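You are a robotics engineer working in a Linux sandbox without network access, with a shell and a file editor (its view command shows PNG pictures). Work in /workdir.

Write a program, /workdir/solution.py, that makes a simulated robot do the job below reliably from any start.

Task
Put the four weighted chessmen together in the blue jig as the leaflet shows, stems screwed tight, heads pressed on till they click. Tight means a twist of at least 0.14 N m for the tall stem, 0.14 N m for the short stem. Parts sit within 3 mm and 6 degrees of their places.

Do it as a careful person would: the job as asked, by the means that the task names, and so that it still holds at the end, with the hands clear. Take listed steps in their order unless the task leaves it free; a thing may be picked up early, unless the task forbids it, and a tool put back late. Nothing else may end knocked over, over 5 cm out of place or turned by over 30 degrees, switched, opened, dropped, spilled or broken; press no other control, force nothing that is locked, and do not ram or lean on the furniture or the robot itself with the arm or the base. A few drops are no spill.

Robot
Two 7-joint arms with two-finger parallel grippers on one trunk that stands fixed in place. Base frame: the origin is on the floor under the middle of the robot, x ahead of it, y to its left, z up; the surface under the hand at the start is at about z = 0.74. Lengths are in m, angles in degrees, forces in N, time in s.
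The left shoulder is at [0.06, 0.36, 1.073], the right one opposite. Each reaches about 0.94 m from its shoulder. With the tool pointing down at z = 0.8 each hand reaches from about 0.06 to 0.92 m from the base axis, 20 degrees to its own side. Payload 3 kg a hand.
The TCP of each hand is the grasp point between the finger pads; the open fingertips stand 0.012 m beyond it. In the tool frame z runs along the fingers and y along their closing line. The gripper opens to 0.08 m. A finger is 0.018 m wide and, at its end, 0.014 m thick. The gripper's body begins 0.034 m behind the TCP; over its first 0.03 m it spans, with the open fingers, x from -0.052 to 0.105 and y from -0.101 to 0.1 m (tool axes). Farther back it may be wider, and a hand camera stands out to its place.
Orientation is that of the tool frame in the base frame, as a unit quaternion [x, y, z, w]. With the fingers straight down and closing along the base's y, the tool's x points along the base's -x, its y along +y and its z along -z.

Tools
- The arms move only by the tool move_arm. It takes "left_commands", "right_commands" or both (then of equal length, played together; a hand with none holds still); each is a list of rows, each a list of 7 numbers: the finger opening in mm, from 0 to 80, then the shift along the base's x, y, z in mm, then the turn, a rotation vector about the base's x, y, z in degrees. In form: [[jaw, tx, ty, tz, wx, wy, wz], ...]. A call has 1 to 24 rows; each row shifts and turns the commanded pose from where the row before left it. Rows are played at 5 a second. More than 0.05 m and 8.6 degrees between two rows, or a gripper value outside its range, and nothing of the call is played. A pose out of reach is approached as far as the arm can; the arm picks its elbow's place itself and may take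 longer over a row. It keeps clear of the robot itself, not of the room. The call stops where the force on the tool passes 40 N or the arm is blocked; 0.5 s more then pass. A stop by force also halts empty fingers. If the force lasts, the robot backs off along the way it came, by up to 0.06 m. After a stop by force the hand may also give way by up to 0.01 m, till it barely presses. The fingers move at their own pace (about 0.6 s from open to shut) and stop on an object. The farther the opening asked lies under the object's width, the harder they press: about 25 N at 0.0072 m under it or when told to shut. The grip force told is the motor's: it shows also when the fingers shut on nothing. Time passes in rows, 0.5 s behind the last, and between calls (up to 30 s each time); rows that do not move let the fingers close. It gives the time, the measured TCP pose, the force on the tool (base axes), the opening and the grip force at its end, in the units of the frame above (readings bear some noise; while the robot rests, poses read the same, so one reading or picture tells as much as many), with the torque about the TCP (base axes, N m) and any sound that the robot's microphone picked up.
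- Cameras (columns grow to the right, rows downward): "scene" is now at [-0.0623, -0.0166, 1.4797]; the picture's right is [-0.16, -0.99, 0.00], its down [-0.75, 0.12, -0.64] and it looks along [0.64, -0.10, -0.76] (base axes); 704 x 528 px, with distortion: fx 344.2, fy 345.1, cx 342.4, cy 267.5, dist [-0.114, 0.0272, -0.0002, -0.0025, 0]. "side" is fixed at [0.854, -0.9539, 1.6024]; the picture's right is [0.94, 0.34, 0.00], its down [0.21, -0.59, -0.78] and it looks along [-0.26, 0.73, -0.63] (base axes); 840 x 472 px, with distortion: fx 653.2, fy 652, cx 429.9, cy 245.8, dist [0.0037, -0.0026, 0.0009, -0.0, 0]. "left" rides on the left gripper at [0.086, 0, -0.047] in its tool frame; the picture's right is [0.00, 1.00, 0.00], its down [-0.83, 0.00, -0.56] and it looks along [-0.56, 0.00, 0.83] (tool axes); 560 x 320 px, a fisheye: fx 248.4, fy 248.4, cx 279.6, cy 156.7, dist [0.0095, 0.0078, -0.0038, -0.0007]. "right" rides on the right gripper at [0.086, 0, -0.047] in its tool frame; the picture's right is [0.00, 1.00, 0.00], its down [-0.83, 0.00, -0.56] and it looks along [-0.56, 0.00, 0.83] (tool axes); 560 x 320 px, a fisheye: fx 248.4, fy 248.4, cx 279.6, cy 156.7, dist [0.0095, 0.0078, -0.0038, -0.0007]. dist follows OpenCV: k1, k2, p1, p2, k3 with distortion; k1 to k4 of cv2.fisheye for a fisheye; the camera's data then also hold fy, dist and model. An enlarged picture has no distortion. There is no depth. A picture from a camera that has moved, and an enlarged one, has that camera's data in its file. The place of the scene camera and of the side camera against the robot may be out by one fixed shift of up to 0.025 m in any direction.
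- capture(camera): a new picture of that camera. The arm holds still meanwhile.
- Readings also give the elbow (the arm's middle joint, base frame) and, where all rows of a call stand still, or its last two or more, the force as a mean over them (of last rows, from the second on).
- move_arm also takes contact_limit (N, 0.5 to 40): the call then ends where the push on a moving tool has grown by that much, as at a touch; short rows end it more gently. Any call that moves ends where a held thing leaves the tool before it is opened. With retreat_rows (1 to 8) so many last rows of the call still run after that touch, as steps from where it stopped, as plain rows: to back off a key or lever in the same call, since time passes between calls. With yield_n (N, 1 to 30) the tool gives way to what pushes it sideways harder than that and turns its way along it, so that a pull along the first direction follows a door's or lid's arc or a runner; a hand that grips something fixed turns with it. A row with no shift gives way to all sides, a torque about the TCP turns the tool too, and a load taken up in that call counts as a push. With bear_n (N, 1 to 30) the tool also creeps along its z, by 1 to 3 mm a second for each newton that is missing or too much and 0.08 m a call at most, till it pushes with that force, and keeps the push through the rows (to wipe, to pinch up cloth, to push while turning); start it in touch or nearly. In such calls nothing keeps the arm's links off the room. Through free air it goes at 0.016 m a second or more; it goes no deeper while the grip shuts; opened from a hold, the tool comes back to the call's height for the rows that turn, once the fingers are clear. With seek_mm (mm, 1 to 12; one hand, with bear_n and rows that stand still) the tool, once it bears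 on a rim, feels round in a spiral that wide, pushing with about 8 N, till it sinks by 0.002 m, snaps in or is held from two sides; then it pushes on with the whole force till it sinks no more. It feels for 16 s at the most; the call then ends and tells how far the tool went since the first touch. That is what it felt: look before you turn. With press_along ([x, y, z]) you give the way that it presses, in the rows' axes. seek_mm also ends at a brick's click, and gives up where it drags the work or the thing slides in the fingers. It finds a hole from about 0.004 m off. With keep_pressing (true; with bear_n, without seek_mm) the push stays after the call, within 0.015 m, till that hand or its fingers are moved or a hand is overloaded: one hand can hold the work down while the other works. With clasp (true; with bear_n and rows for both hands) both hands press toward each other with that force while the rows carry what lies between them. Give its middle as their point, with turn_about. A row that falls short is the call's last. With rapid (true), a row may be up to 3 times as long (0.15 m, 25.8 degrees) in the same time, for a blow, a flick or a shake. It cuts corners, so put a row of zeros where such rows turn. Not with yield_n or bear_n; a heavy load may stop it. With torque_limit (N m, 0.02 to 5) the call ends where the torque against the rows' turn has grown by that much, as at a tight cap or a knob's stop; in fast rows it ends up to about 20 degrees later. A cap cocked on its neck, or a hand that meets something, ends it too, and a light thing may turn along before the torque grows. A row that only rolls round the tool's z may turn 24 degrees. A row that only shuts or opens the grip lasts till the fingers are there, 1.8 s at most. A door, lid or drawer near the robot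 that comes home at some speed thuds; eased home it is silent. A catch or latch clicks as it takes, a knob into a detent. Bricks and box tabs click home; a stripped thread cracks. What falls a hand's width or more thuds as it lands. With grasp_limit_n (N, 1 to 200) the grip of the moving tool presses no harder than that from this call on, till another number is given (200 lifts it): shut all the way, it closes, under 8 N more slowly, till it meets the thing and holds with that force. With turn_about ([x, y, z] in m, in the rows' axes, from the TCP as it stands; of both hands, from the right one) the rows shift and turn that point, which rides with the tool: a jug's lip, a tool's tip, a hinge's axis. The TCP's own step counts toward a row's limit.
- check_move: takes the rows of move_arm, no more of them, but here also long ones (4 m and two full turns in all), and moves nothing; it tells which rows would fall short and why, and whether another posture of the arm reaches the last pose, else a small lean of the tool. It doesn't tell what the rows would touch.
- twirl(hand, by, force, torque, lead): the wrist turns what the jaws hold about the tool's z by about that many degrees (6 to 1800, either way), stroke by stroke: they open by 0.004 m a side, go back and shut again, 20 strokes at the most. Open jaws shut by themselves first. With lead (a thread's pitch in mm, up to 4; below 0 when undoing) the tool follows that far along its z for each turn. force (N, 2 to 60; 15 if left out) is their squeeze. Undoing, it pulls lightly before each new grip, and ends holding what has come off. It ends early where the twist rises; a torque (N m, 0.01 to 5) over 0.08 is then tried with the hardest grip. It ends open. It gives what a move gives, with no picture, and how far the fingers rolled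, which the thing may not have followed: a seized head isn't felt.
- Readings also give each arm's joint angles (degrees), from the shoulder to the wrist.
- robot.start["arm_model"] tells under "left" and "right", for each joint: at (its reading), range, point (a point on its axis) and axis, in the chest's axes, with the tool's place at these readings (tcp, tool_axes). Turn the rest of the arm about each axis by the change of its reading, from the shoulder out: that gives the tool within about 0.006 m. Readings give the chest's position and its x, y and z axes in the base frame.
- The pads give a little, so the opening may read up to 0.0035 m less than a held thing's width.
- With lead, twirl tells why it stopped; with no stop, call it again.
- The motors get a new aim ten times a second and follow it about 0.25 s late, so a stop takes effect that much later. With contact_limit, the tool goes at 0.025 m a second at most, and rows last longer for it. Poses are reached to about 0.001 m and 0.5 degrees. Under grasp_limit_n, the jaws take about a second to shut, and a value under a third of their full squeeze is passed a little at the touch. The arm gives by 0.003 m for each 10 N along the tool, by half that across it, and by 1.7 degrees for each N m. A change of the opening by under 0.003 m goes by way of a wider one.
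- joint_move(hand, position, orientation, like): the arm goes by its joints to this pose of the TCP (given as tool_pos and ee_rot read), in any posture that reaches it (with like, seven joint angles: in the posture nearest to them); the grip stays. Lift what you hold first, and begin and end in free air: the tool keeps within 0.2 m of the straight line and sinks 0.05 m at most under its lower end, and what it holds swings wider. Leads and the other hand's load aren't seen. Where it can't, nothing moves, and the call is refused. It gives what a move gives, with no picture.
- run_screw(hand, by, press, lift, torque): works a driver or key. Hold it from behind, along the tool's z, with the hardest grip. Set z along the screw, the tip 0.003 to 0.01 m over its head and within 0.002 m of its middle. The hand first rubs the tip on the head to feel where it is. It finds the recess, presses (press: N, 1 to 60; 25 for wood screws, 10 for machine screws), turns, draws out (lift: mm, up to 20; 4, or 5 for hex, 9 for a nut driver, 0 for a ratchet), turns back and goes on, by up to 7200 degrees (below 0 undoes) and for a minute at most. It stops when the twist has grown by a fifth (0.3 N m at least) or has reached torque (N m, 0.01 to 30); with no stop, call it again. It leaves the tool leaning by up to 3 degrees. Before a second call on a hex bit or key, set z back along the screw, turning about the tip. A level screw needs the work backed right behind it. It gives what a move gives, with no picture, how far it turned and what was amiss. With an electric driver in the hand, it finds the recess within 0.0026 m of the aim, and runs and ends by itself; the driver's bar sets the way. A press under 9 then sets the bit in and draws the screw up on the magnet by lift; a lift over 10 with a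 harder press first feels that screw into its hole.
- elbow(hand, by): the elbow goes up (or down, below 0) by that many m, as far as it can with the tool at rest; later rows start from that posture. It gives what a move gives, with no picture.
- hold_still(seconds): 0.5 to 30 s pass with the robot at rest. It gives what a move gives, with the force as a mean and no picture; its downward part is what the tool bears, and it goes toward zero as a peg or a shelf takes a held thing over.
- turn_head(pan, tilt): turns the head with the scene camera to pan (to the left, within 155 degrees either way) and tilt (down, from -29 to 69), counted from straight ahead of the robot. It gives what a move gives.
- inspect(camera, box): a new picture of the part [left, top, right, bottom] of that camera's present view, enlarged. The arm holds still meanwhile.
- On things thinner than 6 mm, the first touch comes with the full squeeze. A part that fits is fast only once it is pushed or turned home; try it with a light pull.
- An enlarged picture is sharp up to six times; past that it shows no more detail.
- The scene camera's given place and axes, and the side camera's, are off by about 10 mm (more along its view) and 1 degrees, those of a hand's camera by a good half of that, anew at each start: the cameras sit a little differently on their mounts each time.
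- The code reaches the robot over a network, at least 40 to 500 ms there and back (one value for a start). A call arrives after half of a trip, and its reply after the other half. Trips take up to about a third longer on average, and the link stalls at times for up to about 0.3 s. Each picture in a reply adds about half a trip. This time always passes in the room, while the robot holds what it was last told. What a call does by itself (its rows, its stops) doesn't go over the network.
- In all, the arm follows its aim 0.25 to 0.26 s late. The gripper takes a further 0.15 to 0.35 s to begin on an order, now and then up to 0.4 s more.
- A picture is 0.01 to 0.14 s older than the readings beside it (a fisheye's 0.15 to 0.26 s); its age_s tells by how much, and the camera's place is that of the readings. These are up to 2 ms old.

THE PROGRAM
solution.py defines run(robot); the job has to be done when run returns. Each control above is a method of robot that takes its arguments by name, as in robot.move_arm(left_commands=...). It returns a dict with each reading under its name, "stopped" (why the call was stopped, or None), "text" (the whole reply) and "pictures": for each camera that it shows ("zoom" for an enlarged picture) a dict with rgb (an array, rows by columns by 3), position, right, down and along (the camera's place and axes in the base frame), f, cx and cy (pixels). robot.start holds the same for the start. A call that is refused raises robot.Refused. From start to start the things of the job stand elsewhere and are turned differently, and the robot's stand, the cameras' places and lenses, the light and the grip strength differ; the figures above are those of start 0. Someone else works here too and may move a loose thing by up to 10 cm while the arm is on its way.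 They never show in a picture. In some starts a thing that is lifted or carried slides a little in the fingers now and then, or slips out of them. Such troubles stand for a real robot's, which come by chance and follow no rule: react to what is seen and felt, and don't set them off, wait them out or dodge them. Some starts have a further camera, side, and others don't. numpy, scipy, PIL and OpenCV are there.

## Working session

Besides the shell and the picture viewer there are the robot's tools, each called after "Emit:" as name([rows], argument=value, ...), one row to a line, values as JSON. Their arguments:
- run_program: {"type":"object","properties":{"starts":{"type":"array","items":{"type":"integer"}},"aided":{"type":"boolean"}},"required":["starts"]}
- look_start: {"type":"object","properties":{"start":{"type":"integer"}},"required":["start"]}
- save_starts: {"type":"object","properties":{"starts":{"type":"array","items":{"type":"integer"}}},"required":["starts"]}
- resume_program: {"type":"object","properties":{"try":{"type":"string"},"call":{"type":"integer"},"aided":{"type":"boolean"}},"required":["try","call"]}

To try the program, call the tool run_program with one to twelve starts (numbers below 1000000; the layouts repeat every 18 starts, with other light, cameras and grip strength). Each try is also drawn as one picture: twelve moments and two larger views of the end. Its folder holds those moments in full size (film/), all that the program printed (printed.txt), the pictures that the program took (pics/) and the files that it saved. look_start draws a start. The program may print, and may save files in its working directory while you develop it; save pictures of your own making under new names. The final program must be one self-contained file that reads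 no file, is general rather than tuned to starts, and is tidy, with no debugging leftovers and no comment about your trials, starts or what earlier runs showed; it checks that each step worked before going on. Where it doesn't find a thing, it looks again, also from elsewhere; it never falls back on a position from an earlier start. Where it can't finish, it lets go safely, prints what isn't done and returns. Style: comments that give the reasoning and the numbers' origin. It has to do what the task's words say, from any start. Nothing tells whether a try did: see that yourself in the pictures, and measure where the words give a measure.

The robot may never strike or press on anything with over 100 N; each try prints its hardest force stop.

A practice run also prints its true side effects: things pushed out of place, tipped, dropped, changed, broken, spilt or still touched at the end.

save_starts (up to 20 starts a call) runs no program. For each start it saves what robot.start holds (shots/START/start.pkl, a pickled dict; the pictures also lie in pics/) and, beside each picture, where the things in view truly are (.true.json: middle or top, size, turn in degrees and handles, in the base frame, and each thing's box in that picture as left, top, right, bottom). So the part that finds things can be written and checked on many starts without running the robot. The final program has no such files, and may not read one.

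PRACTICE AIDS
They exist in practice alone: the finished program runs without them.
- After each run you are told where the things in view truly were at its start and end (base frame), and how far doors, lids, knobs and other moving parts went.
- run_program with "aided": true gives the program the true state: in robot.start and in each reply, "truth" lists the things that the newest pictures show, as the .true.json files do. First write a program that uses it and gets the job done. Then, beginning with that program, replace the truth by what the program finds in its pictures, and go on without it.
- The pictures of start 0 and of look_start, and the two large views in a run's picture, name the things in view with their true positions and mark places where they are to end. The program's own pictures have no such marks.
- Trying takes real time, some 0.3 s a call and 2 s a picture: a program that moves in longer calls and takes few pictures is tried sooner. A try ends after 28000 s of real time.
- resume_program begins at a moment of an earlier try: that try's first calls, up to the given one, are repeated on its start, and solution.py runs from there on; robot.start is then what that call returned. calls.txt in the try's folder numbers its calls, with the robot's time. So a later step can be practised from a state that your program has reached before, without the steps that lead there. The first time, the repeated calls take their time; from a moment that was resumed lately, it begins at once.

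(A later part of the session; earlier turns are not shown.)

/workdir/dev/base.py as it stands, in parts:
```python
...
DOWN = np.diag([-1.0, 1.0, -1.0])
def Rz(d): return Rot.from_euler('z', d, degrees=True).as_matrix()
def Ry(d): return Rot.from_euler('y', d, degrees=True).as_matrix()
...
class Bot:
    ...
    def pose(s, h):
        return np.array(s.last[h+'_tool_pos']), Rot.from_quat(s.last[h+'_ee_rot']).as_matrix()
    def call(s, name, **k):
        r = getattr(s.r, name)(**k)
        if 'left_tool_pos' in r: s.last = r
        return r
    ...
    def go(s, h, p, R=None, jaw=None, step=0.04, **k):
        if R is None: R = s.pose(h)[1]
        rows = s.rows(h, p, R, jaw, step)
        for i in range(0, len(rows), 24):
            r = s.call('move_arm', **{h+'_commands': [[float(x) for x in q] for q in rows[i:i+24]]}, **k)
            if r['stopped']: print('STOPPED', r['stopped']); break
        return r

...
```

View /workdir/pics/a.png

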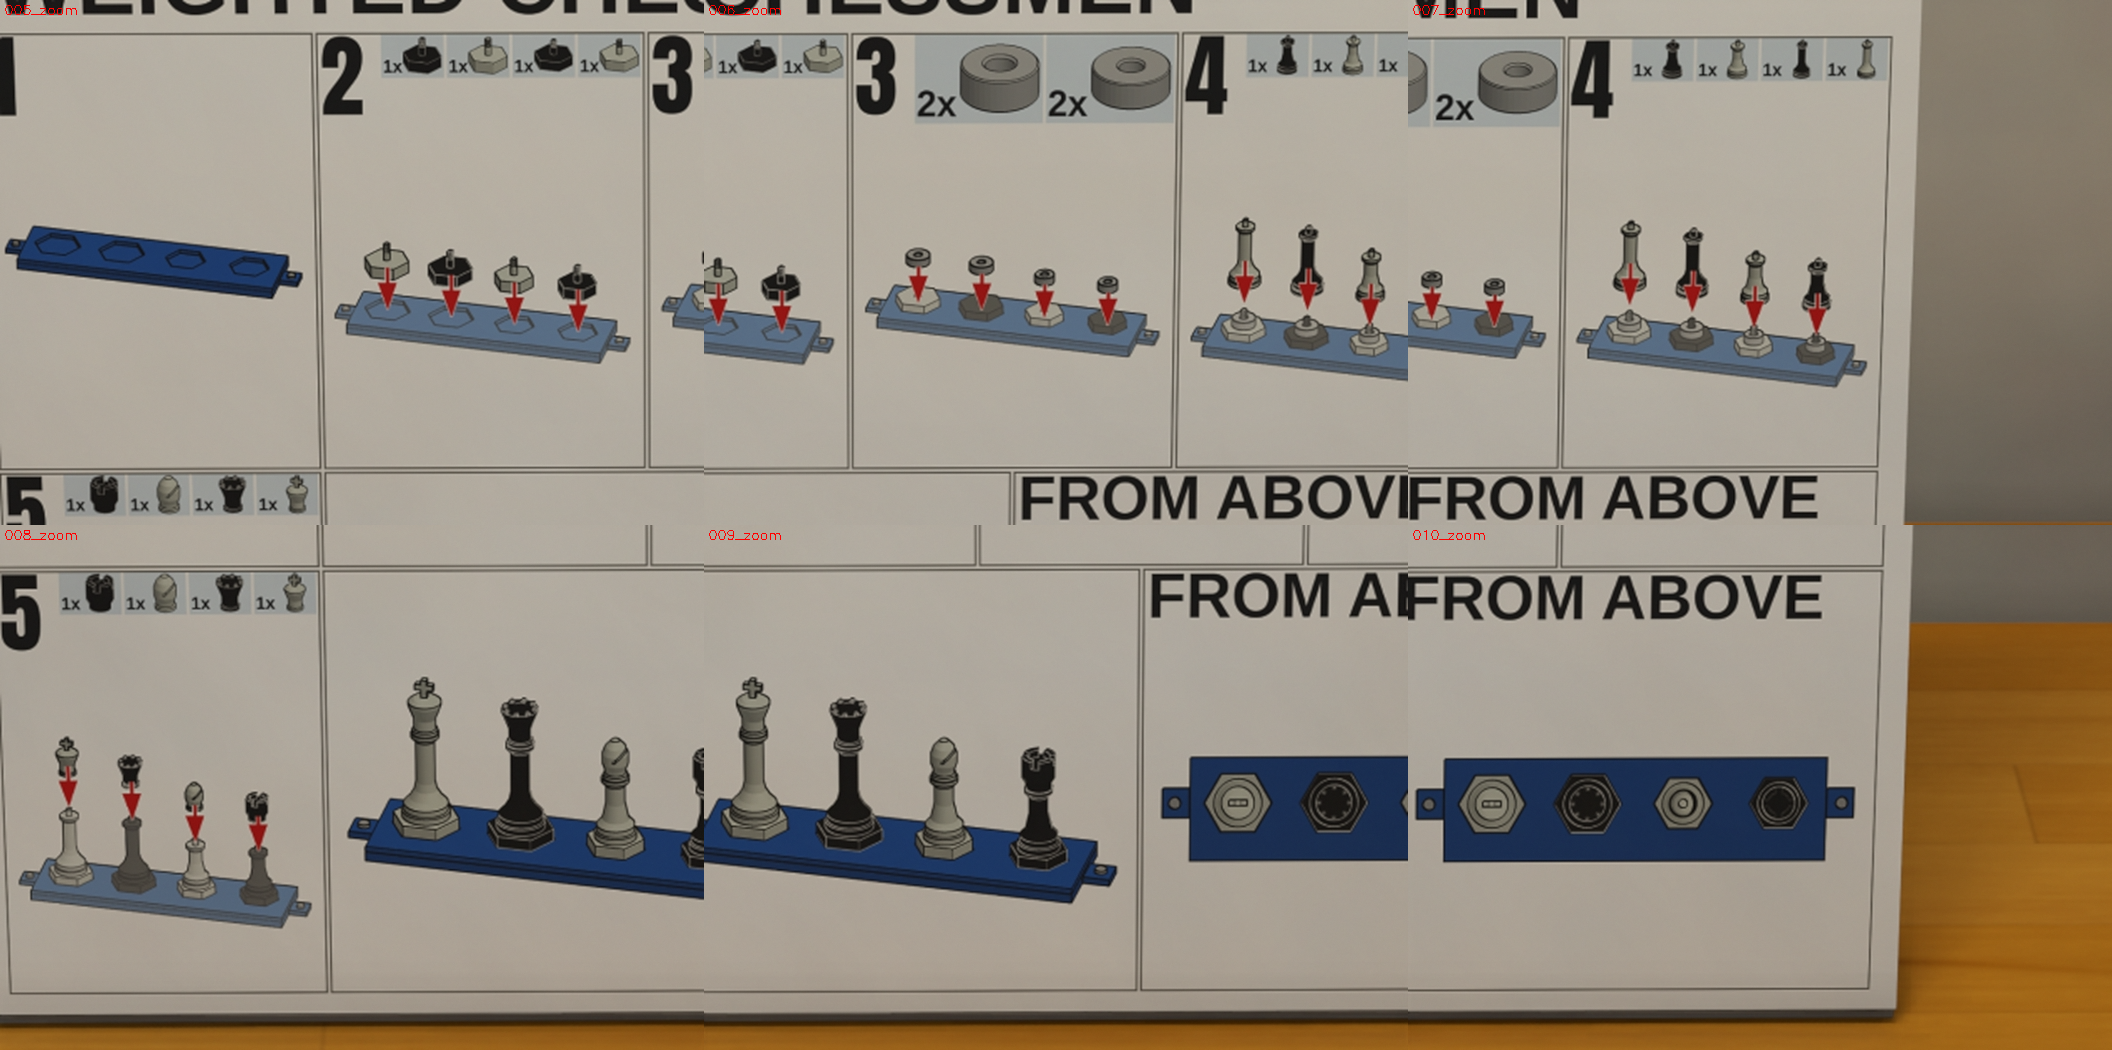

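View /workdir/pics/b.png

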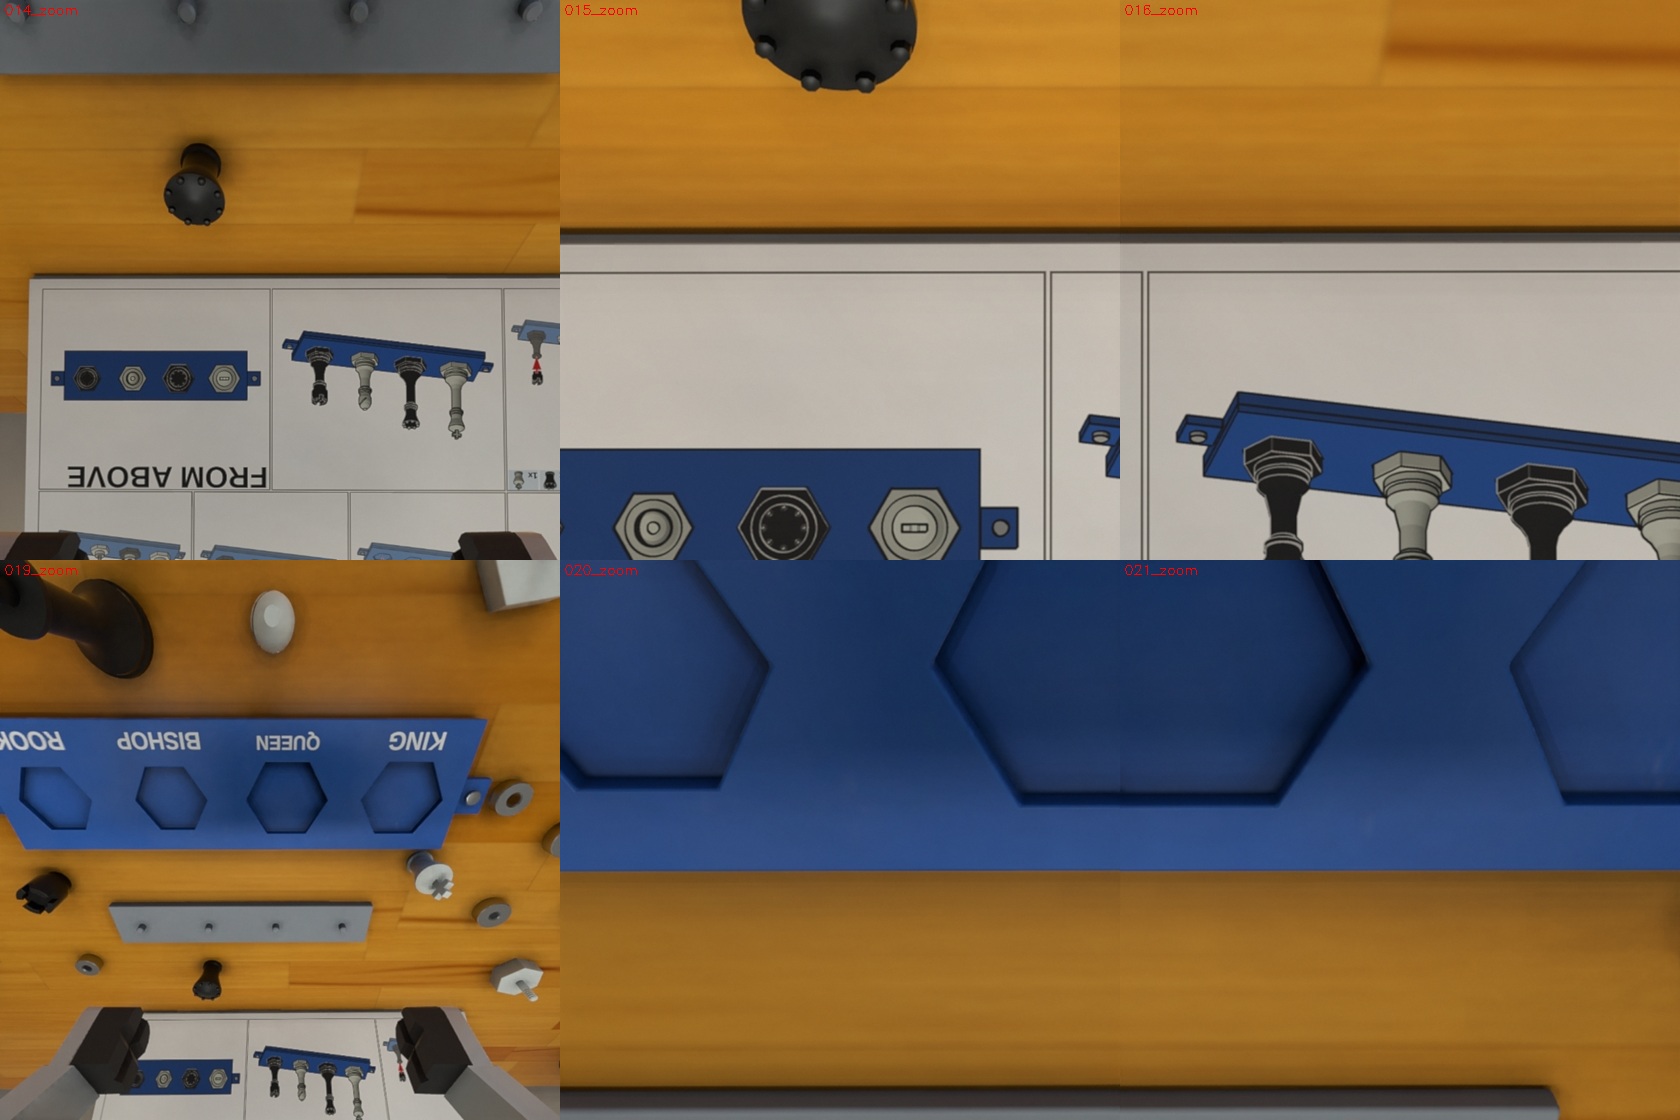

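```bash
cd /workdir && cat > dev/e2.py <<'EOF'
def show(b,h,tag,p=None,R=None):
    P,Q=b.pose(h)
    print(tag, 't',b.last['time_s'], np.round((P-p)*1000,1), np.round(Rot.from_matrix(Q@R.T).as_rotvec(degrees=True),2), b.last[h+'_ee_rot'], b.last[h+'_wrist_force'])
def run(robot):
    b = Bot(robot)
    b.go('left',[0.39,0.43,1.15])
    h='right'
    for p,R in (([0.55,-0.3,0.9],DOWN),([0.75,-0.1,0.9],Rz(40)@DOWN),([0.45,0.0,0.9],Rz(-60)@DOWN),([0.6,-0.1,0.9],Rz(-20)@Ry(-25)@DOWN),([0.6,-0.2,0.88],DOWN)):
        p=np.array(p)
        b.go(h,p,R); show(b,h,'move',p,R)
        b.call('hold_still',seconds=0.5); show(b,h,' hold',p,R)
        b.call('hold_still',seconds=1.0); show(b,h,' hold',p,R)
        b.call('move_arm',right_commands=[[80,0,0,0,0,0,0]]); show(b,h,' zero',p,R)
        b.go(h,p,R); show(b,h,' corr',p,R)
        b.call('hold_still',seconds=0.5); show(b,h,' hold',p,R)
    # reach
    for h,sg in (('right',-1),):
        P,Q=b.pose(h)
        for z in (0.75,0.86,0.92):
          for y in (-0.5,-0.3,-0.1,0.0,0.1,0.2,0.3):
            res=[]
            for x in (0.70,0.75,0.80,0.85,0.90,0.95):
                r=robot.check_move(right_commands=[[80,*((np.array([x,y,z])-P)*1000),0,0,0]])
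                res.append(r['text'][:60])
            print(z,y,[t[:12] for t in res])
        print(r)
    r=robot.check_move(right_commands=[[80,0,0,0,0,0,0]]); print(r)
EOF
cat dev/base.py dev/e2.py > solution.py
```

```text
(no output)
```

Emit:
run_program(starts=[0])

```text
start 0: the program ran to its end; ended at 60 s after 158 calls; force stops 0; side effects: none; picture: runs/004_start0/film.png
truly, at the start (base frame, m): large foot middle [0.477, 0.1, 0.757], turned 38.0 degrees; large steel weight middle [0.625, 0.199, 0.745], turned -172.0 degrees; large foot middle [0.692, 0.275, 0.757], turned 27.0 degrees; large steel weight middle [0.697, 0.173, 0.745], turned 80.0 degrees; small foot middle [0.784, 0.235, 0.757], turned -167.0 degrees; small steel weight middle [0.595, 0.141, 0.745], turned -55.0 degrees; small foot middle [0.466, 0.226, 0.757], turned -72.0 degrees; small steel weight middle [0.765, -0.211, 0.745], turned 21.0 degrees; tall stem middle [0.554, -0.399, 0.78], turned -5.0 degrees; king head middle [0.647, 0.096, 0.763], turned 158.0 degrees; tall stem middle [0.511, -0.102, 0.78], turned -32.0 degrees; queen head middle [0.774, -0.087, 0.756], turned 155.0 degrees; short stem middle [0.501, -0.233, 0.77], turned -164.0 degrees; bishop head middle [0.509, -0.02, 0.756], turned -118.0 degrees; short stem middle [0.736, -0.322, 0.77], turned 158.0 degrees; rook head middle [0.666, -0.201, 0.754], turned -84.0 degrees
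truly, at the end (base frame, m): large foot middle [0.477, 0.1, 0.757], turned 38.0 degrees; large steel weight middle [0.625, 0.199, 0.745], turned -172.0 degrees; large foot middle [0.692, 0.275, 0.757], turned 27.0 degrees; large steel weight middle [0.697, 0.173, 0.745], turned 80.0 degrees; small foot middle [0.784, 0.235, 0.757], turned -167.0 degrees; small steel weight middle [0.595, 0.141, 0.745], turned -55.0 degrees; small foot middle [0.466, 0.226, 0.757], turned -72.0 degrees; small steel weight middle [0.765, -0.211, 0.745], turned 21.0 degrees; tall stem middle [0.554, -0.399, 0.78], turned -5.0 degrees; king head middle [0.647, 0.096, 0.763], turned 158.0 degrees; tall stem middle [0.511, -0.102, 0.78], turned -32.0 degrees; queen head middle [0.774, -0.087, 0.756], turned 155.0 degrees; short stem middle [0.501, -0.233, 0.77], turned -164.0 degrees; bishop head middle [0.509, -0.02, 0.756], turned -118.0 degrees; short stem middle [0.736, -0.322, 0.77], turned 158.0 degrees; rook head middle [0.666, -0.201, 0.754], turned -84.0 degrees
', 'right hand w', 'right hand w']
0.75 -0.1 ['every row is', 'every row is', 'every row is', 'right hand w', 'right hand w', 'right hand w']
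0.75 0.0 ['every row is', 'every row is', 'right hand w', 'right hand w', 'right hand w', 'right hand w']
0.75 0.1 ['every row is', 'right hand w', 'right hand w', 'right hand w', 'right hand w', 'right hand w']
0.75 0.2 ['right hand w', 'right hand w', 'right hand w', 'right hand w', 'right hand w', 'right hand w']
0.75 0.3 ['right hand w', 'right hand w', 'right hand w', 'right hand w', 'right hand w', 'right hand w']
0.86 -0.5 ['every row is', 'every row is', 'every row is', 'every row is', 'right hand w', 'right hand w']
0.86 -0.3 ['every row is', 'every row is', 'every row is', 'every row is', 'right hand w', 'right hand w']
0.86 -0.1 ['every row is', 'every row is', 'every row is', 'right hand w', 'right hand w', 'right hand w']
0.86 0.0 ['every row is', 'every row is', 'right hand w', 'right hand w', 'right hand w', 'right hand w']
0.86 0.1 ['every row is', 'right hand w', 'right hand w', 'right hand w', 'right hand w', 'right hand w']
0.86 0.2 ['right hand w', 'right hand w', 'right hand w', 'right hand w', 'right hand w', 'right hand w']
0.86 0.3 ['right hand w', 'right hand w', 'right hand w', 'right hand w', 'right hand w', 'right hand w']
0.92 -0.5 ['every row is', 'every row is', 'every row is', 'every row is', 'right hand w', 'right hand w']
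0.92 -0.3 ['every row is', 'every row is', 'every row is', 'every row is', 'right hand w', 'right hand w']
0.92 -0.1 ['every row is', 'every row is', 'every row is', 'right hand w', 'right hand w', 'right hand w']
0.92 0.0 ['every row is', 'every row is', 'right hand w', 'right hand w', 'right hand w', 'right hand w']
0.92 0.1 ['every row is', 'right hand w', 'right hand w', 'right hand w', 'right hand w', 'right hand w']
0.92 0.2 ['right hand w', 'right hand w', 'right hand w', 'right hand w', 'right hand w', 'right hand w']
0.92 0.3 ['right hand w', 'right hand w', 'right hand w', 'right hand w', 'right hand w', 'right hand w']
{'stopped': None, 'text': 'right hand would fall short: row 1 (row 1: the arm is stretched; short by 0.325 m and 0.0 degrees; no clear posture reaches the last pose from here)', 'right hand would fall short': 'row 1 (row 1: the arm is stretched; short by 0.325 m and 0.0 degrees; no clear posture reaches the last pose from here)', 'pictures': {}}
{'stopped': None, 'text': 'every row is in reach', 'every row is in reach': '', 'pictures': {}}
```

```bash
cd /workdir; cat runs/004_start0/printed.txt
```

```text
move t 3.9 [-0.6 -2.   0.5] [0.11 0.11 0.11] [-0.001, 1.0, 0.001, -0.001] [-0.1, -0.4, 0.8]
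 hold t 5.1 [-0.6 -1.8  0.4] [0. 0. 0.] [0.0, 1.0, 0.0, 0.0] [0.1, 0.4, 0.3]
 hold t 6.7 [-0.6 -1.8  0.4] [0. 0. 0.] [0.0, 1.0, 0.0, 0.0] [-0.2, 0.1, -0.1]
 zero t 7.6 [-0.6 -1.8  0.3] [0. 0. 0.] [0.0, 1.0, 0.0, 0.0] [-0.2, -0.6, 0.0]
 corr t 8.4 [-0.4  0.7  0.3] [0.   0.   0.11] [-0.001, 1.0, 0.0, 0.0] [-0.2, -0.4, 0.8]
 hold t 9.6 [-0.3  0.6  0.3] [0. 0. 0.] [0.0, 1.0, 0.0, 0.0] [-0.4, 0.0, -0.5]
move t 11.8 [-0.5  0.4 -1.1] [-0.12  0.32  0.24] [-0.344, 0.939, 0.0, -0.003] [-0.2, -0.4, -0.3]
 hold t 13.0 [-1.1  1.1 -1.2] [0.07 0.15 0.13] [-0.343, 0.939, 0.001, -0.001] [0.4, 0.2, -0.2]
 hold t 14.6 [-1.1  1.1 -1.2] [0.07 0.15 0.13] [-0.343, 0.939, 0.001, -0.001] [-0.1, 0.4, 1.3]
 zero t 15.4 [-1.1  1.1 -1.2] [0.07 0.15 0.13] [-0.343, 0.939, 0.001, -0.001] [-0.1, -0.2, -0.7]
 corr t 16.3 [ 1.3 -0.3  0.4] [-0.08  0.22  0.13] [-0.343, 0.939, 0.0, -0.002] [-0.4, 0.1, -0.5]
 hold t 17.4 [ 1.3 -0.3  0.4] [-0.14 -0.29  0.13] [-0.343, 0.939, -0.002, 0.002] [0.7, -0.7, 0.7]
move t 20.7 [-0.6 -1.   0.6] [ 0.3  -0.17 -0.26] [0.502, 0.865, 0.003, 0.0] [-0.7, -0.5, -0.9]
 hold t 21.9 [-0.6 -1.   0.6] [ 0.3  -0.17 -0.26] [0.502, 0.865, 0.003, 0.0] [-0.5, -0.4, -0.1]
 hold t 23.5 [-0.6 -1.   0.6] [ 0.3  -0.17 -0.26] [0.502, 0.865, 0.003, 0.0] [-0.3, -1.0, 1.1]
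 zero t 24.4 [-0.6 -1.   0.6] [ 0.3  -0.17 -0.26] [0.502, 0.865, 0.003, 0.0] [0.3, -0.3, 0.2]
 corr t 25.2 [-0.2  0.  -0.4] [-0.26  0.02 -0.26] [0.502, 0.865, -0.002, 0.001] [-0.2, 0.1, 0.3]
 hold t 26.4 [-0.2  0.1 -0.3] [-0.21 -0.14 -0.26] [0.502, 0.865, -0.001, 0.002] [0.5, 1.0, -0.5]
move t 28.2 [ 0.  -1.3 -0.6] [-0.33  0.34  0.46] [0.165, 0.963, -0.04, 0.211] [-0.2, -0.2, 0.3]
 hold t 29.4 [-0.1 -1.3 -1.1] [-0.19  0.18  0.25] [0.167, 0.962, -0.039, 0.212] [-0.5, 0.1, 0.4]
 hold t 31.0 [-0.1 -1.3 -1.1] [-0.19  0.18  0.25] [0.167, 0.962, -0.039, 0.212] [0.5, 0.9, -0.8]
 zero t 31.9 [-0.1 -1.3 -1.1] [-0.19  0.18  0.25] [0.167, 0.962, -0.039, 0.212] [-0.4, 1.0, 0.0]
 corr t 32.7 [0.3 1.3 1.4] [ 0.15  0.09 -0.27] [0.172, 0.961, -0.037, 0.212] [-0.1, -0.1, -0.7]
 hold t 33.9 [0.3 1.4 1.3] [ 0.1   0.13 -0.03] [0.17, 0.962, -0.037, 0.212] [-0.5, 0.1, 0.1]
move t 35.5 [ 0.1  0.2 -0.6] [0.11 0.   0.23] [-0.002, 1.0, 0.001, 0.0] [0.1, -0.5, -0.7]
 hold t 36.6 [-0.1  1.1 -0.3] [0.11 0.   0.23] [-0.002, 1.0, 0.001, 0.0] [0.8, 0.1, -0.5]
 hold t 38.3 [-0.1  1.  -0.4] [0.11 0.   0.23] [-0.002, 1.0, 0.001, 0.0] [0.1, 0.1, -0.2]
 zero t 39.1 [-0.1  1.  -0.4] [0.11 0.   0.23] [-0.002, 1.0, 0.001, 0.0] [0.0, -0.1, 1.0]
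 corr t 40.0 [ 0.5 -0.1  0.9] [ 0.11  0.   -0.34] [0.003, 1.0, 0.001, 0.0] [0.5, 0.1, 0.1]
 hold t 41.1 [ 0.4 -0.1  0.8] [ 0.11  0.   -0.34] [0.003, 1.0, 0.001, 0.0] [-0.8, -0.8, -0.1]
0.75 -0.5 ['every row is', 'every row is', 'every row is', 'right hand w', 'right hand w', 'right hand w']
0.75 -0.3 ['every row is', 'every row is', 'every row is', 'every row is', 'right hand w', 'right hand w']
0.75 -0.1 ['every row is', 'every row is', 'every row is', 'right hand w', 'right hand w', 'right hand w']
0.75 0.0 ['every row is', 'every row is', 'right hand w', 'right hand w', 'right hand w', 'right hand w']
0.75 0.1 ['every row is', 'right hand w', 'right hand w', 'right hand w', 'right hand w', 'right hand w']
0.75 0.2 ['right hand w', 'right hand w', 'right hand w', 'right hand w', 'right hand w', 'right hand w']
0.75 0.3 ['right hand w', 'right hand w', 'right hand w', 'right hand w', 'right hand w', 'right hand w']
0.86 -0.5 ['every row is', 'every row is', 'every row is', 'every row is', 'right hand w', 'right hand w']
0.86 -0.3 ['every row is', 'every row is', 'every row is', 'every row is', 'right hand w', 'right hand w']
0.86 -0.1 ['every row is', 'every row is', 'every row is', 'right hand w', 'right hand w', 'right hand w']
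0.86 0.0 ['every row is', 'every row is', 'right hand w', 'right hand w', 'right hand w', 'right hand w']
0.86 0.1 ['every row is', 'right hand w', 'right hand w', 'right hand w', 'right hand w', 'right hand w']
0.86 0.2 ['right hand w', 'right hand w', 'right hand w', 'right hand w', 'right hand w', 'right hand w']
0.86 0.3 ['right hand w', 'right hand w', 'right hand w', 'right hand w', 'right hand w', 'right hand w']
0.92 -0.5 ['every row is', 'every row is', 'every row is', 'every row is', 'right hand w', 'right hand w']
0.92 -0.3 ['every row is', 'every row is', 'every row is', 'every row is', 'right hand w', 'right hand w']
0.92 -0.1 ['every row is', 'every row is', 'every row is', 'right hand w', 'right hand w', 'right hand w']
0.92 0.0 ['every row is', 'every row is', 'right hand w', 'right hand w', 'right hand w', 'right hand w']
0.92 0.1 ['every row is', 'right hand w', 'right hand w', 'right hand w', 'right hand w', 'right hand w']
0.92 0.2 ['right hand w', 'right hand w', 'right hand w', 'right hand w', 'right hand w', 'right hand w']
0.92 0.3 ['right hand w', 'right hand w', 'right hand w', 'right hand w', 'right hand w', 'right hand w']
{'stopped': None, 'text': 'right hand would fall short: row 1 (row 1: the arm is stretched; short by 0.325 m and 0.0 degrees; no clear posture reaches the last pose from here)', 'right hand would fall short': 'row 1 (row 1: the arm is stretched; short by 0.325 m and 0.0 degrees; no clear posture reaches the last pose from here)', 'pictures': {}}
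{'stopped': None, 'text': 'every row is in reach', 'every row is in reach': '', 'pictures': {}}
```

```bash
cd /workdir && cat > dev/e3.py <<'EOF'
def run(robot):
    b = Bot(robot)
    b.go('left',[0.39,0.43,1.15])
    h='right'
    b.go(h,[0.62,-0.05,0.88],DOWN)
    b.call('hold_still',seconds=0.5)
    p0,_=b.pose(h); cum=np.zeros(3)
    def mv(d,tag='',extra=0):
        nonlocal cum
        cum=cum+np.array(d)
        b.call('move_arm',right_commands=[[80,*d,0,0,0]]+[[80,0,0,0,0,0,0]]*extra)
        p,R=b.pose(h)
        print(tag,np.round(d,2),'cum',np.round(cum,1),'meas',np.round((p-p0)*1000,1),'err',np.round((p-p0)*1000-cum,1),np.round(Rot.from_matrix(R@DOWN.T).as_rotvec(degrees=True),2), b.last['right_joint angles'])
    for ax in range(3):
        for s in [0.3]*5+[-0.3]*8+[0.3]*3:
            d=[0,0,0]; d[ax]=s; mv(d)
    for k in range(3):
        mv([0,0,20],'up'); mv([0,0,-20],'dn')
    for k in range(2):
        mv([20,0,0],'x'); mv([-20,0,0],'x')
    for k in range(2):
        mv([0,20,0],'y'); mv([0,-20,0],'y')
    for k in range(10): mv([0,0,-2],'z')
EOF
cat dev/base.py dev/e3.py > solution.py
```

```text
(no output)
```

Emit:
run_program(starts=[0], aided=true)

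```text
start 0: the program ran to its end; ended at 67 s after 75 calls; force stops 0; side effects: none; picture: runs/005_start0/film.png
truly, at the start (base frame, m): large foot middle [0.477, 0.1, 0.757], turned 38.0 degrees; large steel weight middle [0.625, 0.199, 0.745], turned -172.0 degrees; large foot middle [0.692, 0.275, 0.757], turned 27.0 degrees; large steel weight middle [0.697, 0.173, 0.745], turned 80.0 degrees; small foot middle [0.784, 0.235, 0.757], turned -167.0 degrees; small steel weight middle [0.595, 0.141, 0.745], turned -55.0 degrees; small foot middle [0.466, 0.226, 0.757], turned -72.0 degrees; small steel weight middle [0.765, -0.211, 0.745], turned 21.0 degrees; tall stem middle [0.554, -0.399, 0.78], turned -5.0 degrees; king head middle [0.647, 0.096, 0.763], turned 158.0 degrees; tall stem middle [0.511, -0.102, 0.78], turned -32.0 degrees; queen head middle [0.774, -0.087, 0.756], turned 155.0 degrees; short stem middle [0.501, -0.233, 0.77], turned -164.0 degrees; bishop head middle [0.509, -0.02, 0.756], turned -118.0 degrees; short stem middle [0.736, -0.322, 0.77], turned 158.0 degrees; rook head middle [0.666, -0.201, 0.754], turned -84.0 degrees
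truly, at the end (base frame, m): large foot middle [0.477, 0.1, 0.757], turned 38.0 degrees; large steel weight middle [0.625, 0.199, 0.745], turned -172.0 degrees; large foot middle [0.692, 0.275, 0.757], turned 27.0 degrees; large steel weight middle [0.697, 0.173, 0.745], turned 80.0 degrees; small foot middle [0.784, 0.235, 0.757], turned -167.0 degrees; small steel weight middle [0.595, 0.141, 0.745], turned -55.0 degrees; small foot middle [0.466, 0.226, 0.757], turned -72.0 degrees; small steel weight middle [0.765, -0.211, 0.745], turned 21.0 degrees; tall stem middle [0.554, -0.399, 0.78], turned -5.0 degrees; king head middle [0.647, 0.096, 0.763], turned 158.0 degrees; tall stem middle [0.511, -0.102, 0.78], turned -32.0 degrees; queen head middle [0.774, -0.087, 0.756], turned 155.0 degrees; short stem middle [0.501, -0.233, 0.77], turned -164.0 degrees; bishop head middle [0.509, -0.02, 0.756], turned -118.0 degrees; short stem middle [0.736, -0.322, 0.77], turned 158.0 degrees; rook head middle [0.666, -0.201, 0.754], turned -84.0 degrees
 0   0 -20] cum [-0. -0.  0.] meas [1.7 3.  0.7] err [1.7 3.  0.7] [0. 0. 0.] [22.0, 29.8, 7.7, 106.5, -5.5, 44.1, 32.5]
x [20  0  0] cum [20. -0.  0.] meas [20.5  2.2 -0.4] err [ 0.5  2.2 -0.4] [0.   0.11 0.  ] [21.5, 32.3, 7.4, 102.3, -5.4, 45.8, 31.5]
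x [-20   0   0] cum [ 0. -0.  0.] meas [ 0.7  1.7 -0.3] err [ 0.7  1.7 -0.3] [ 0.   -0.11  0.  ] [21.9, 29.6, 7.6, 107.0, -5.5, 43.7, 32.5]
x [20  0  0] cum [20. -0.  0.] meas [20.5  2.  -0.8] err [ 0.5  2.  -0.8] [0.   0.11 0.  ] [21.5, 32.3, 7.4, 102.3, -5.4, 45.8, 31.5]
x [-20   0   0] cum [ 0. -0.  0.] meas [ 0.3  1.7 -1. ] err [ 0.3  1.7 -1. ] [ 0.   -0.11  0.  ] [22.0, 29.6, 7.6, 107.0, -5.5, 43.6, 32.5]
y [ 0 20  0] cum [ 0. 20.  0.] meas [ 0.  20.8  0.6] err [0.  0.8 0.6] [0. 0. 0.] [23.4, 30.9, 7.8, 104.6, -5.7, 44.9, 34.1]
y [  0 -20   0] cum [0. 0. 0.] meas [-0.2  1.5 -0.2] err [-0.2  1.5 -0.2] [0. 0. 0.] [21.9, 29.5, 7.6, 107.1, -5.4, 43.7, 32.4]
y [ 0 20  0] cum [ 0. 20.  0.] meas [-0.9 20.8 -0.8] err [-0.9  0.8 -0.8] [-0.11  0.    0.  ] [23.5, 30.9, 7.7, 104.8, -5.7, 44.7, 34.2]
y [  0 -20   0] cum [0. 0. 0.] meas [-1.3  0.3 -2. ] err [-1.3  0.3 -2. ] [0. 0. 0.] [21.9, 29.4, 7.6, 107.5, -5.4, 43.4, 32.4]
z [ 0  0 -2] cum [ 0.  0. -2.] meas [-0.3  0.5 -3.1] err [-0.3  0.5 -1.1] [0. 0. 0.] [21.9, 29.7, 7.5, 107.2, -5.4, 43.4, 32.4]
z [ 0  0 -2] cum [ 0.  0. -4.] meas [ 0.   0.5 -4.3] err [ 0.   0.5 -0.3] [0. 0. 0.] [21.9, 29.8, 7.5, 107.2, -5.4, 43.3, 32.4]
z [ 0  0 -2] cum [ 0.  0. -6.] meas [ 0.2  1.7 -6.3] err [ 0.2  1.7 -0.3] [0. 0. 0.] [22.0, 30.1, 7.5, 107.1, -5.5, 43.1, 32.5]
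z [ 0  0 -2] cum [ 0.  0. -8.] meas [ 0.3  0.7 -9.2] err [ 0.3  0.7 -1.2] [0. 0. 0.] [22.0, 30.4, 7.4, 107.1, -5.5, 42.9, 32.4]
z [ 0  0 -2] cum [  0.   0. -10.] meas [  0.5   0.6 -10.9] err [ 0.5  0.6 -0.9] [0. 0. 0.] [22.0, 30.6, 7.4, 107.1, -5.5, 42.7, 32.4]
z [ 0  0 -2] cum [  0.   0. -12.] meas [  0.4   0.5 -13. ] err [ 0.4  0.5 -1. ] [0. 0. 0.] [22.0, 30.8, 7.4, 107.1, -5.6, 42.5, 32.5]
z [ 0  0 -2] cum [  0.   0. -14.] meas [  0.4   1.4 -13.9] err [0.4 1.4 0.1] [0. 0. 0.] [22.1, 31.0, 7.4, 107.0, -5.6, 42.4, 32.5]
z [ 0  0 -2] cum [  0.   0. -16.] meas [  0.8   1.7 -16.9] err [ 0.8  1.7 -0.9] [0. 0. 0.] [22.1, 31.3, 7.3, 106.9, -5.7, 42.1, 32.6]
z [ 0  0 -2] cum [  0.   0. -18.] meas [  0.8   1.6 -18.4] err [ 0.8  1.6 -0.4] [0. 0. 0.] [22.1, 31.5, 7.3, 106.9, -5.7, 42.0, 32.6]
z [ 0  0 -2] cum [  0.   0. -20.] meas [  0.7   1.6 -20.4] err [ 0.7  1.6 -0.4] [0. 0. 0.] [22.2, 31.7, 7.3, 106.9, -5.7, 41.8, 32.6]
```

```bash
cd /workdir; cut -c1-110 runs/005_start0/printed.txt
```

```text
 [0.3 0.  0. ] cum [0.3 0.  0. ] meas [0.8 0.7 0.1] err [0.5 0.7 0.1] [0. 0. 0.] [21.7, 29.5, 7.7, 106.9, -5.5
 [0.3 0.  0. ] cum [0.6 0.  0. ] meas [0.7 0.6 0.2] err [0.1 0.6 0.2] [0. 0. 0.] [21.7, 29.5, 7.7, 107.0, -5.5
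 [0.3 0.  0. ] cum [0.9 0.  0. ] meas [ 1.6  1.  -0.3] err [ 0.7  1.  -0.3] [0. 0. 0.] [21.7, 29.7, 7.7, 106.7
 [0.3 0.  0. ] cum [1.2 0.  0. ] meas [1.5 0.9 0. ] err [0.3 0.9 0. ] [0. 0. 0.] [21.7, 29.7, 7.7, 106.8, -5.5
 [0.3 0.  0. ] cum [1.5 0.  0. ] meas [2.8 1.1 0.1] err [1.3 1.1 0.1] [0. 0. 0.] [21.7, 29.8, 7.7, 106.5, -5.5
 [-0.3  0.   0. ] cum [1.2 0.  0. ] meas [2.7 1.1 0. ] err [1.5 1.1 0. ] [0. 0. 0.] [21.7, 29.8, 7.7, 106.6, -
 [-0.3  0.   0. ] cum [0.9 0.  0. ] meas [1.8 1.6 0.1] err [0.9 1.6 0.1] [0. 0. 0.] [21.8, 29.7, 7.7, 106.7, -
 [-0.3  0.   0. ] cum [0.6 0.  0. ] meas [1.5 0.9 0. ] err [0.9 0.9 0. ] [0. 0. 0.] [21.7, 29.7, 7.7, 106.8, -
 [-0.3  0.   0. ] cum [0.3 0.  0. ] meas [1.5 0.9 0.2] err [1.2 0.9 0.2] [0. 0. 0.] [21.7, 29.7, 7.7, 106.8, -
 [-0.3  0.   0. ] cum [-0.  0.  0.] meas [0.5 1.2 0.2] err [0.5 1.2 0.2] [0. 0. 0.] [21.8, 29.5, 7.7, 107.0, -
 [-0.3  0.   0. ] cum [-0.3  0.   0. ] meas [0.7 1.2 0.2] err [1.  1.2 0.2] [0. 0. 0.] [21.8, 29.5, 7.7, 107.0
 [-0.3  0.   0. ] cum [-0.6  0.   0. ] meas [-0.4  1.7 -0.1] err [ 0.2  1.7 -0.1] [0. 0. 0.] [21.8, 29.4, 7.8,
 [-0.3  0.   0. ] cum [-0.9  0.   0. ] meas [-0.3  1.6  0. ] err [0.6 1.6 0. ] [0. 0. 0.] [21.8, 29.4, 7.8, 10
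 [0.3 0.  0. ] cum [-0.6  0.   0. ] meas [0.8 1.  0.1] err [1.4 1.  0.1] [0. 0. 0.] [21.8, 29.5, 7.7, 107.0, -
 [0.3 0.  0. ] cum [-0.3  0.   0. ] meas [ 0.7  1.  -0.1] err [ 1.   1.  -0.1] [0. 0. 0.] [21.8, 29.5, 7.7, 10
 [0.3 0.  0. ] cum [-0.  0.  0.] meas [1.  1.1 0.1] err [1.  1.1 0.1] [0. 0. 0.] [21.8, 29.6, 7.7, 106.9, -5.5
 [0.  0.3 0. ] cum [-0.   0.3  0. ] meas [1.7 1.1 0. ] err [1.7 0.8 0. ] [0. 0. 0.] [21.7, 29.7, 7.7, 106.8, -
 [0.  0.3 0. ] cum [-0.   0.6  0. ] meas [1.8 2.1 0.2] err [1.8 1.5 0.2] [0. 0. 0.] [21.8, 29.7, 7.7, 106.6, -
 [0.  0.3 0. ] cum [-0.   0.9  0. ] meas [1.8 2.  0.1] err [1.8 1.1 0.1] [0. 0. 0.] [21.8, 29.7, 7.7, 106.6, -
 [0.  0.3 0. ] cum [-0.   1.2  0. ] meas [1.3 2.6 0.1] err [1.3 1.4 0.1] [0. 0. 0.] [21.9, 29.7, 7.7, 106.7, -
 [0.  0.3 0. ] cum [-0.   1.5  0. ] meas [ 0.4  2.7 -0.2] err [ 0.4  1.2 -0.2] [0. 0. 0.] [21.9, 29.6, 7.8, 10
 [ 0.  -0.3  0. ] cum [-0.   1.2  0. ] meas [1.3 2.7 0.2] err [1.3 1.5 0.2] [0. 0. 0.] [21.8, 29.7, 7.7, 106.6
 [ 0.  -0.3  0. ] cum [-0.   0.9  0. ] meas [0.9 2.9 0.3] err [0.9 2.  0.3] [0. 0. 0.] [21.9, 29.7, 7.8, 106.7
 [ 0.  -0.3  0. ] cum [-0.   0.6  0. ] meas [0.9 2.9 0.2] err [0.9 2.3 0.2] [0. 0. 0.] [21.9, 29.7, 7.8, 106.7
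 [ 0.  -0.3  0. ] cum [-0.   0.3  0. ] meas [0.8 1.6 0.3] err [0.8 1.3 0.3] [0. 0. 0.] [21.8, 29.6, 7.7, 106.9
 [ 0.  -0.3  0. ] cum [-0. -0.  0.] meas [0.8 1.7 0.4] err [0.8 1.7 0.4] [0. 0. 0.] [21.8, 29.6, 7.7, 106.8, -
 [ 0.  -0.3  0. ] cum [-0.  -0.3  0. ] meas [0.8 1.7 0.3] err [0.8 2.  0.3] [0. 0. 0.] [21.8, 29.6, 7.7, 106.8
 [ 0.  -0.3  0. ] cum [-0.  -0.6  0. ] meas [0.5 0.7 0.2] err [0.5 1.3 0.2] [0. 0. 0.] [21.7, 29.5, 7.7, 107.0
 [ 0.  -0.3  0. ] cum [-0.  -0.9  0. ] meas [0.6 0.8 0.3] err [0.6 1.7 0.3] [0. 0. 0.] [21.7, 29.5, 7.7, 107.0
 [0.  0.3 0. ] cum [-0.  -0.6  0. ] meas [ 0.5  0.7 -0.9] err [ 0.5  1.3 -0.9] [0. 0. 0.] [21.7, 29.6, 7.7, 10
 [0.  0.3 0. ] cum [-0.  -0.3  0. ] meas [ 0.6  0.7 -0.8] err [ 0.6  1.  -0.8] [0. 0. 0.] [21.7, 29.6, 7.7, 10
 [0.  0.3 0. ] cum [-0. -0.  0.] meas [ 0.5  0.7 -0.8] err [ 0.5  0.7 -0.8] [0. 0. 0.] [21.7, 29.6, 7.7, 107.0
 [0.  0.  0.3] cum [-0.  -0.   0.3] meas [ 0.7  2.  -0.6] err [ 0.7  2.  -0.9] [0. 0. 0.] [21.8, 29.7, 7.7, 10
 [0.  0.  0.3] cum [-0.  -0.   0.6] meas [ 0.7  1.9 -0.7] err [ 0.7  1.9 -1.3] [0. 0. 0.] [21.8, 29.7, 7.7, 10
 [0.  0.  0.3] cum [-0.  -0.   0.9] meas [ 0.7  1.9 -0.6] err [ 0.7  1.9 -1.5] [0. 0. 0.] [21.8, 29.7, 7.7, 10
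 [0.  0.  0.3] cum [-0.  -0.   1.2] meas [0.7 1.8 0.2] err [ 0.7  1.8 -1. ] [0. 0. 0.] [21.8, 29.6, 7.7, 106.9
 [0.  0.  0.3] cum [-0.  -0.   1.5] meas [0.7 1.8 0.2] err [ 0.7  1.8 -1.3] [0. 0. 0.] [21.8, 29.6, 7.7, 106.9
 [ 0.   0.  -0.3] cum [-0.  -0.   1.2] meas [0.7 1.8 0.2] err [ 0.7  1.8 -1. ] [0. 0. 0.] [21.8, 29.6, 7.7, 10
 [ 0.   0.  -0.3] cum [-0.  -0.   0.9] meas [0.7 1.8 0.2] err [ 0.7  1.8 -0.7] [0. 0. 0.] [21.8, 29.6, 7.7, 10
 [ 0.   0.  -0.3] cum [-0.  -0.   0.6] meas [0.7 1.8 0.2] err [ 0.7  1.8 -0.4] [0. 0. 0.] [21.8, 29.6, 7.7, 10
 [ 0.   0.  -0.3] cum [-0.  -0.   0.3] meas [ 0.8  1.6 -0.7] err [ 0.8  1.6 -1. ] [0. 0. 0.] [21.8, 29.7, 7.7,
 [ 0.   0.  -0.3] cum [-0. -0. -0.] meas [ 0.8  1.6 -0.6] err [ 0.8  1.6 -0.6] [0. 0. 0.] [21.8, 29.7, 7.7, 10
 [ 0.   0.  -0.3] cum [-0.  -0.  -0.3] meas [ 0.8  1.6 -0.6] err [ 0.8  1.6 -0.3] [0. 0. 0.] [21.8, 29.7, 7.7,
 [ 0.   0.  -0.3] cum [-0.  -0.  -0.6] meas [ 0.8  1.6 -0.6] err [ 0.8  1.6 -0. ] [0. 0. 0.] [21.8, 29.7, 7.7,
 [ 0.   0.  -0.3] cum [-0.  -0.  -0.9] meas [ 0.8  1.7 -1.9] err [ 0.8  1.7 -1. ] [0. 0. 0.] [21.8, 29.8, 7.7,
 [0.  0.  0.3] cum [-0.  -0.  -0.6] meas [ 0.7  1.  -1. ] err [ 0.7  1.  -0.4] [0. 0. 0.] [21.7, 29.6, 7.7, 10
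 [0.  0.  0.3] cum [-0.  -0.  -0.3] meas [ 0.6  1.3 -1.2] err [ 0.6  1.3 -0.9] [0. 0. 0.] [21.8, 29.7, 7.7, 10
 [0.  0.  0.3] cum [-0. -0. -0.] meas [ 0.7  1.2 -0.2] err [ 0.7  1.2 -0.2] [0. 0. 0.] [21.8, 29.6, 7.7, 107.0
up [ 0  0 20] cum [-0. -0. 20.] meas [ 0.2 -0.1 19.3] err [ 0.2 -0.1 -0.7] [0. 0. 0.] [21.5, 27.5, 8.0, 107.0,
dn [  0   0 -20] cum [-0. -0.  0.] meas [ 1.5  1.4 -1.8] err [ 1.5  1.4 -1.8] [0. 0. 0.] [21.8, 29.8, 7.7, 106
up [ 0  0 20] cum [-0. -0. 20.] meas [ 1.2  0.9 17.9] err [ 1.2  0.9 -2.1] [0. 0. 0.] [21.6, 27.8, 7.9, 106.7,
dn [  0   0 -20] cum [-0. -0.  0.] meas [ 2.5  2.  -0.5] err [ 2.5  2.  -0.5] [0. 0. 0.] [21.8, 29.9, 7.7, 106
up [ 0  0 20] cum [-0. -0. 20.] meas [ 1.4  3.1 20.7] err [1.4 3.1 0.7] [0. 0. 0.] [21.8, 27.8, 7.9, 106.4, -5
dn [  0   0 -20] cum [-0. -0.  0.] meas [1.7 3.  0.7] err [1.7 3.  0.7] [0. 0. 0.] [22.0, 29.8, 7.7, 106.5, -5
x [20  0  0] cum [20. -0.  0.] meas [20.5  2.2 -0.4] err [ 0.5  2.2 -0.4] [0.   0.11 0.  ] [21.5, 32.3, 7.4, 1
x [-20   0   0] cum [ 0. -0.  0.] meas [ 0.7  1.7 -0.3] err [ 0.7  1.7 -0.3] [ 0.   -0.11  0.  ] [21.9, 29.6, 
x [20  0  0] cum [20. -0.  0.] meas [20.5  2.  -0.8] err [ 0.5  2.  -0.8] [0.   0.11 0.  ] [21.5, 32.3, 7.4, 1
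x [-20   0   0] cum [ 0. -0.  0.] meas [ 0.3  1.7 -1. ] err [ 0.3  1.7 -1. ] [ 0.   -0.11  0.  ] [22.0, 29.6, 
y [ 0 20  0] cum [ 0. 20.  0.] meas [ 0.  20.8  0.6] err [0.  0.8 0.6] [0. 0. 0.] [23.4, 30.9, 7.8, 104.6, -5.
y [  0 -20   0] cum [0. 0. 0.] meas [-0.2  1.5 -0.2] err [-0.2  1.5 -0.2] [0. 0. 0.] [21.9, 29.5, 7.6, 107.1, 
y [ 0 20  0] cum [ 0. 20.  0.] meas [-0.9 20.8 -0.8] err [-0.9  0.8 -0.8] [-0.11  0.    0.  ] [23.5, 30.9, 7.7
y [  0 -20   0] cum [0. 0. 0.] meas [-1.3  0.3 -2. ] err [-1.3  0.3 -2. ] [0. 0. 0.] [21.9, 29.4, 7.6, 107.5, 
z [ 0  0 -2] cum [ 0.  0. -2.] meas [-0.3  0.5 -3.1] err [-0.3  0.5 -1.1] [0. 0. 0.] [21.9, 29.7, 7.5, 107.2, 
z [ 0  0 -2] cum [ 0.  0. -4.] meas [ 0.   0.5 -4.3] err [ 0.   0.5 -0.3] [0. 0. 0.] [21.9, 29.8, 7.5, 107.2, 
z [ 0  0 -2] cum [ 0.  0. -6.] meas [ 0.2  1.7 -6.3] err [ 0.2  1.7 -0.3] [0. 0. 0.] [22.0, 30.1, 7.5, 107.1, 
z [ 0  0 -2] cum [ 0.  0. -8.] meas [ 0.3  0.7 -9.2] err [ 0.3  0.7 -1.2] [0. 0. 0.] [22.0, 30.4, 7.4, 107.1, 
z [ 0  0 -2] cum [  0.   0. -10.] meas [  0.5   0.6 -10.9] err [ 0.5  0.6 -0.9] [0. 0. 0.] [22.0, 30.6, 7.4, 1
z [ 0  0 -2] cum [  0.   0. -12.] meas [  0.4   0.5 -13. ] err [ 0.4  0.5 -1. ] [0. 0. 0.] [22.0, 30.8, 7.4, 1
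z [ 0  0 -2] cum [  0.   0. -14.] meas [  0.4   1.4 -13.9] err [0.4 1.4 0.1] [0. 0. 0.] [22.1, 31.0, 7.4, 107.
z [ 0  0 -2] cum [  0.   0. -16.] meas [  0.8   1.7 -16.9] err [ 0.8  1.7 -0.9] [0. 0. 0.] [22.1, 31.3, 7.3, 1
z [ 0  0 -2] cum [  0.   0. -18.] meas [  0.8   1.6 -18.4] err [ 0.8  1.6 -0.4] [0. 0. 0.] [22.1, 31.5, 7.3, 1
z [ 0  0 -2] cum [  0.   0. -20.] meas [  0.7   1.6 -20.4] err [ 0.7  1.6 -0.4] [0. 0. 0.] [22.2, 31.7, 7.3, 1
```

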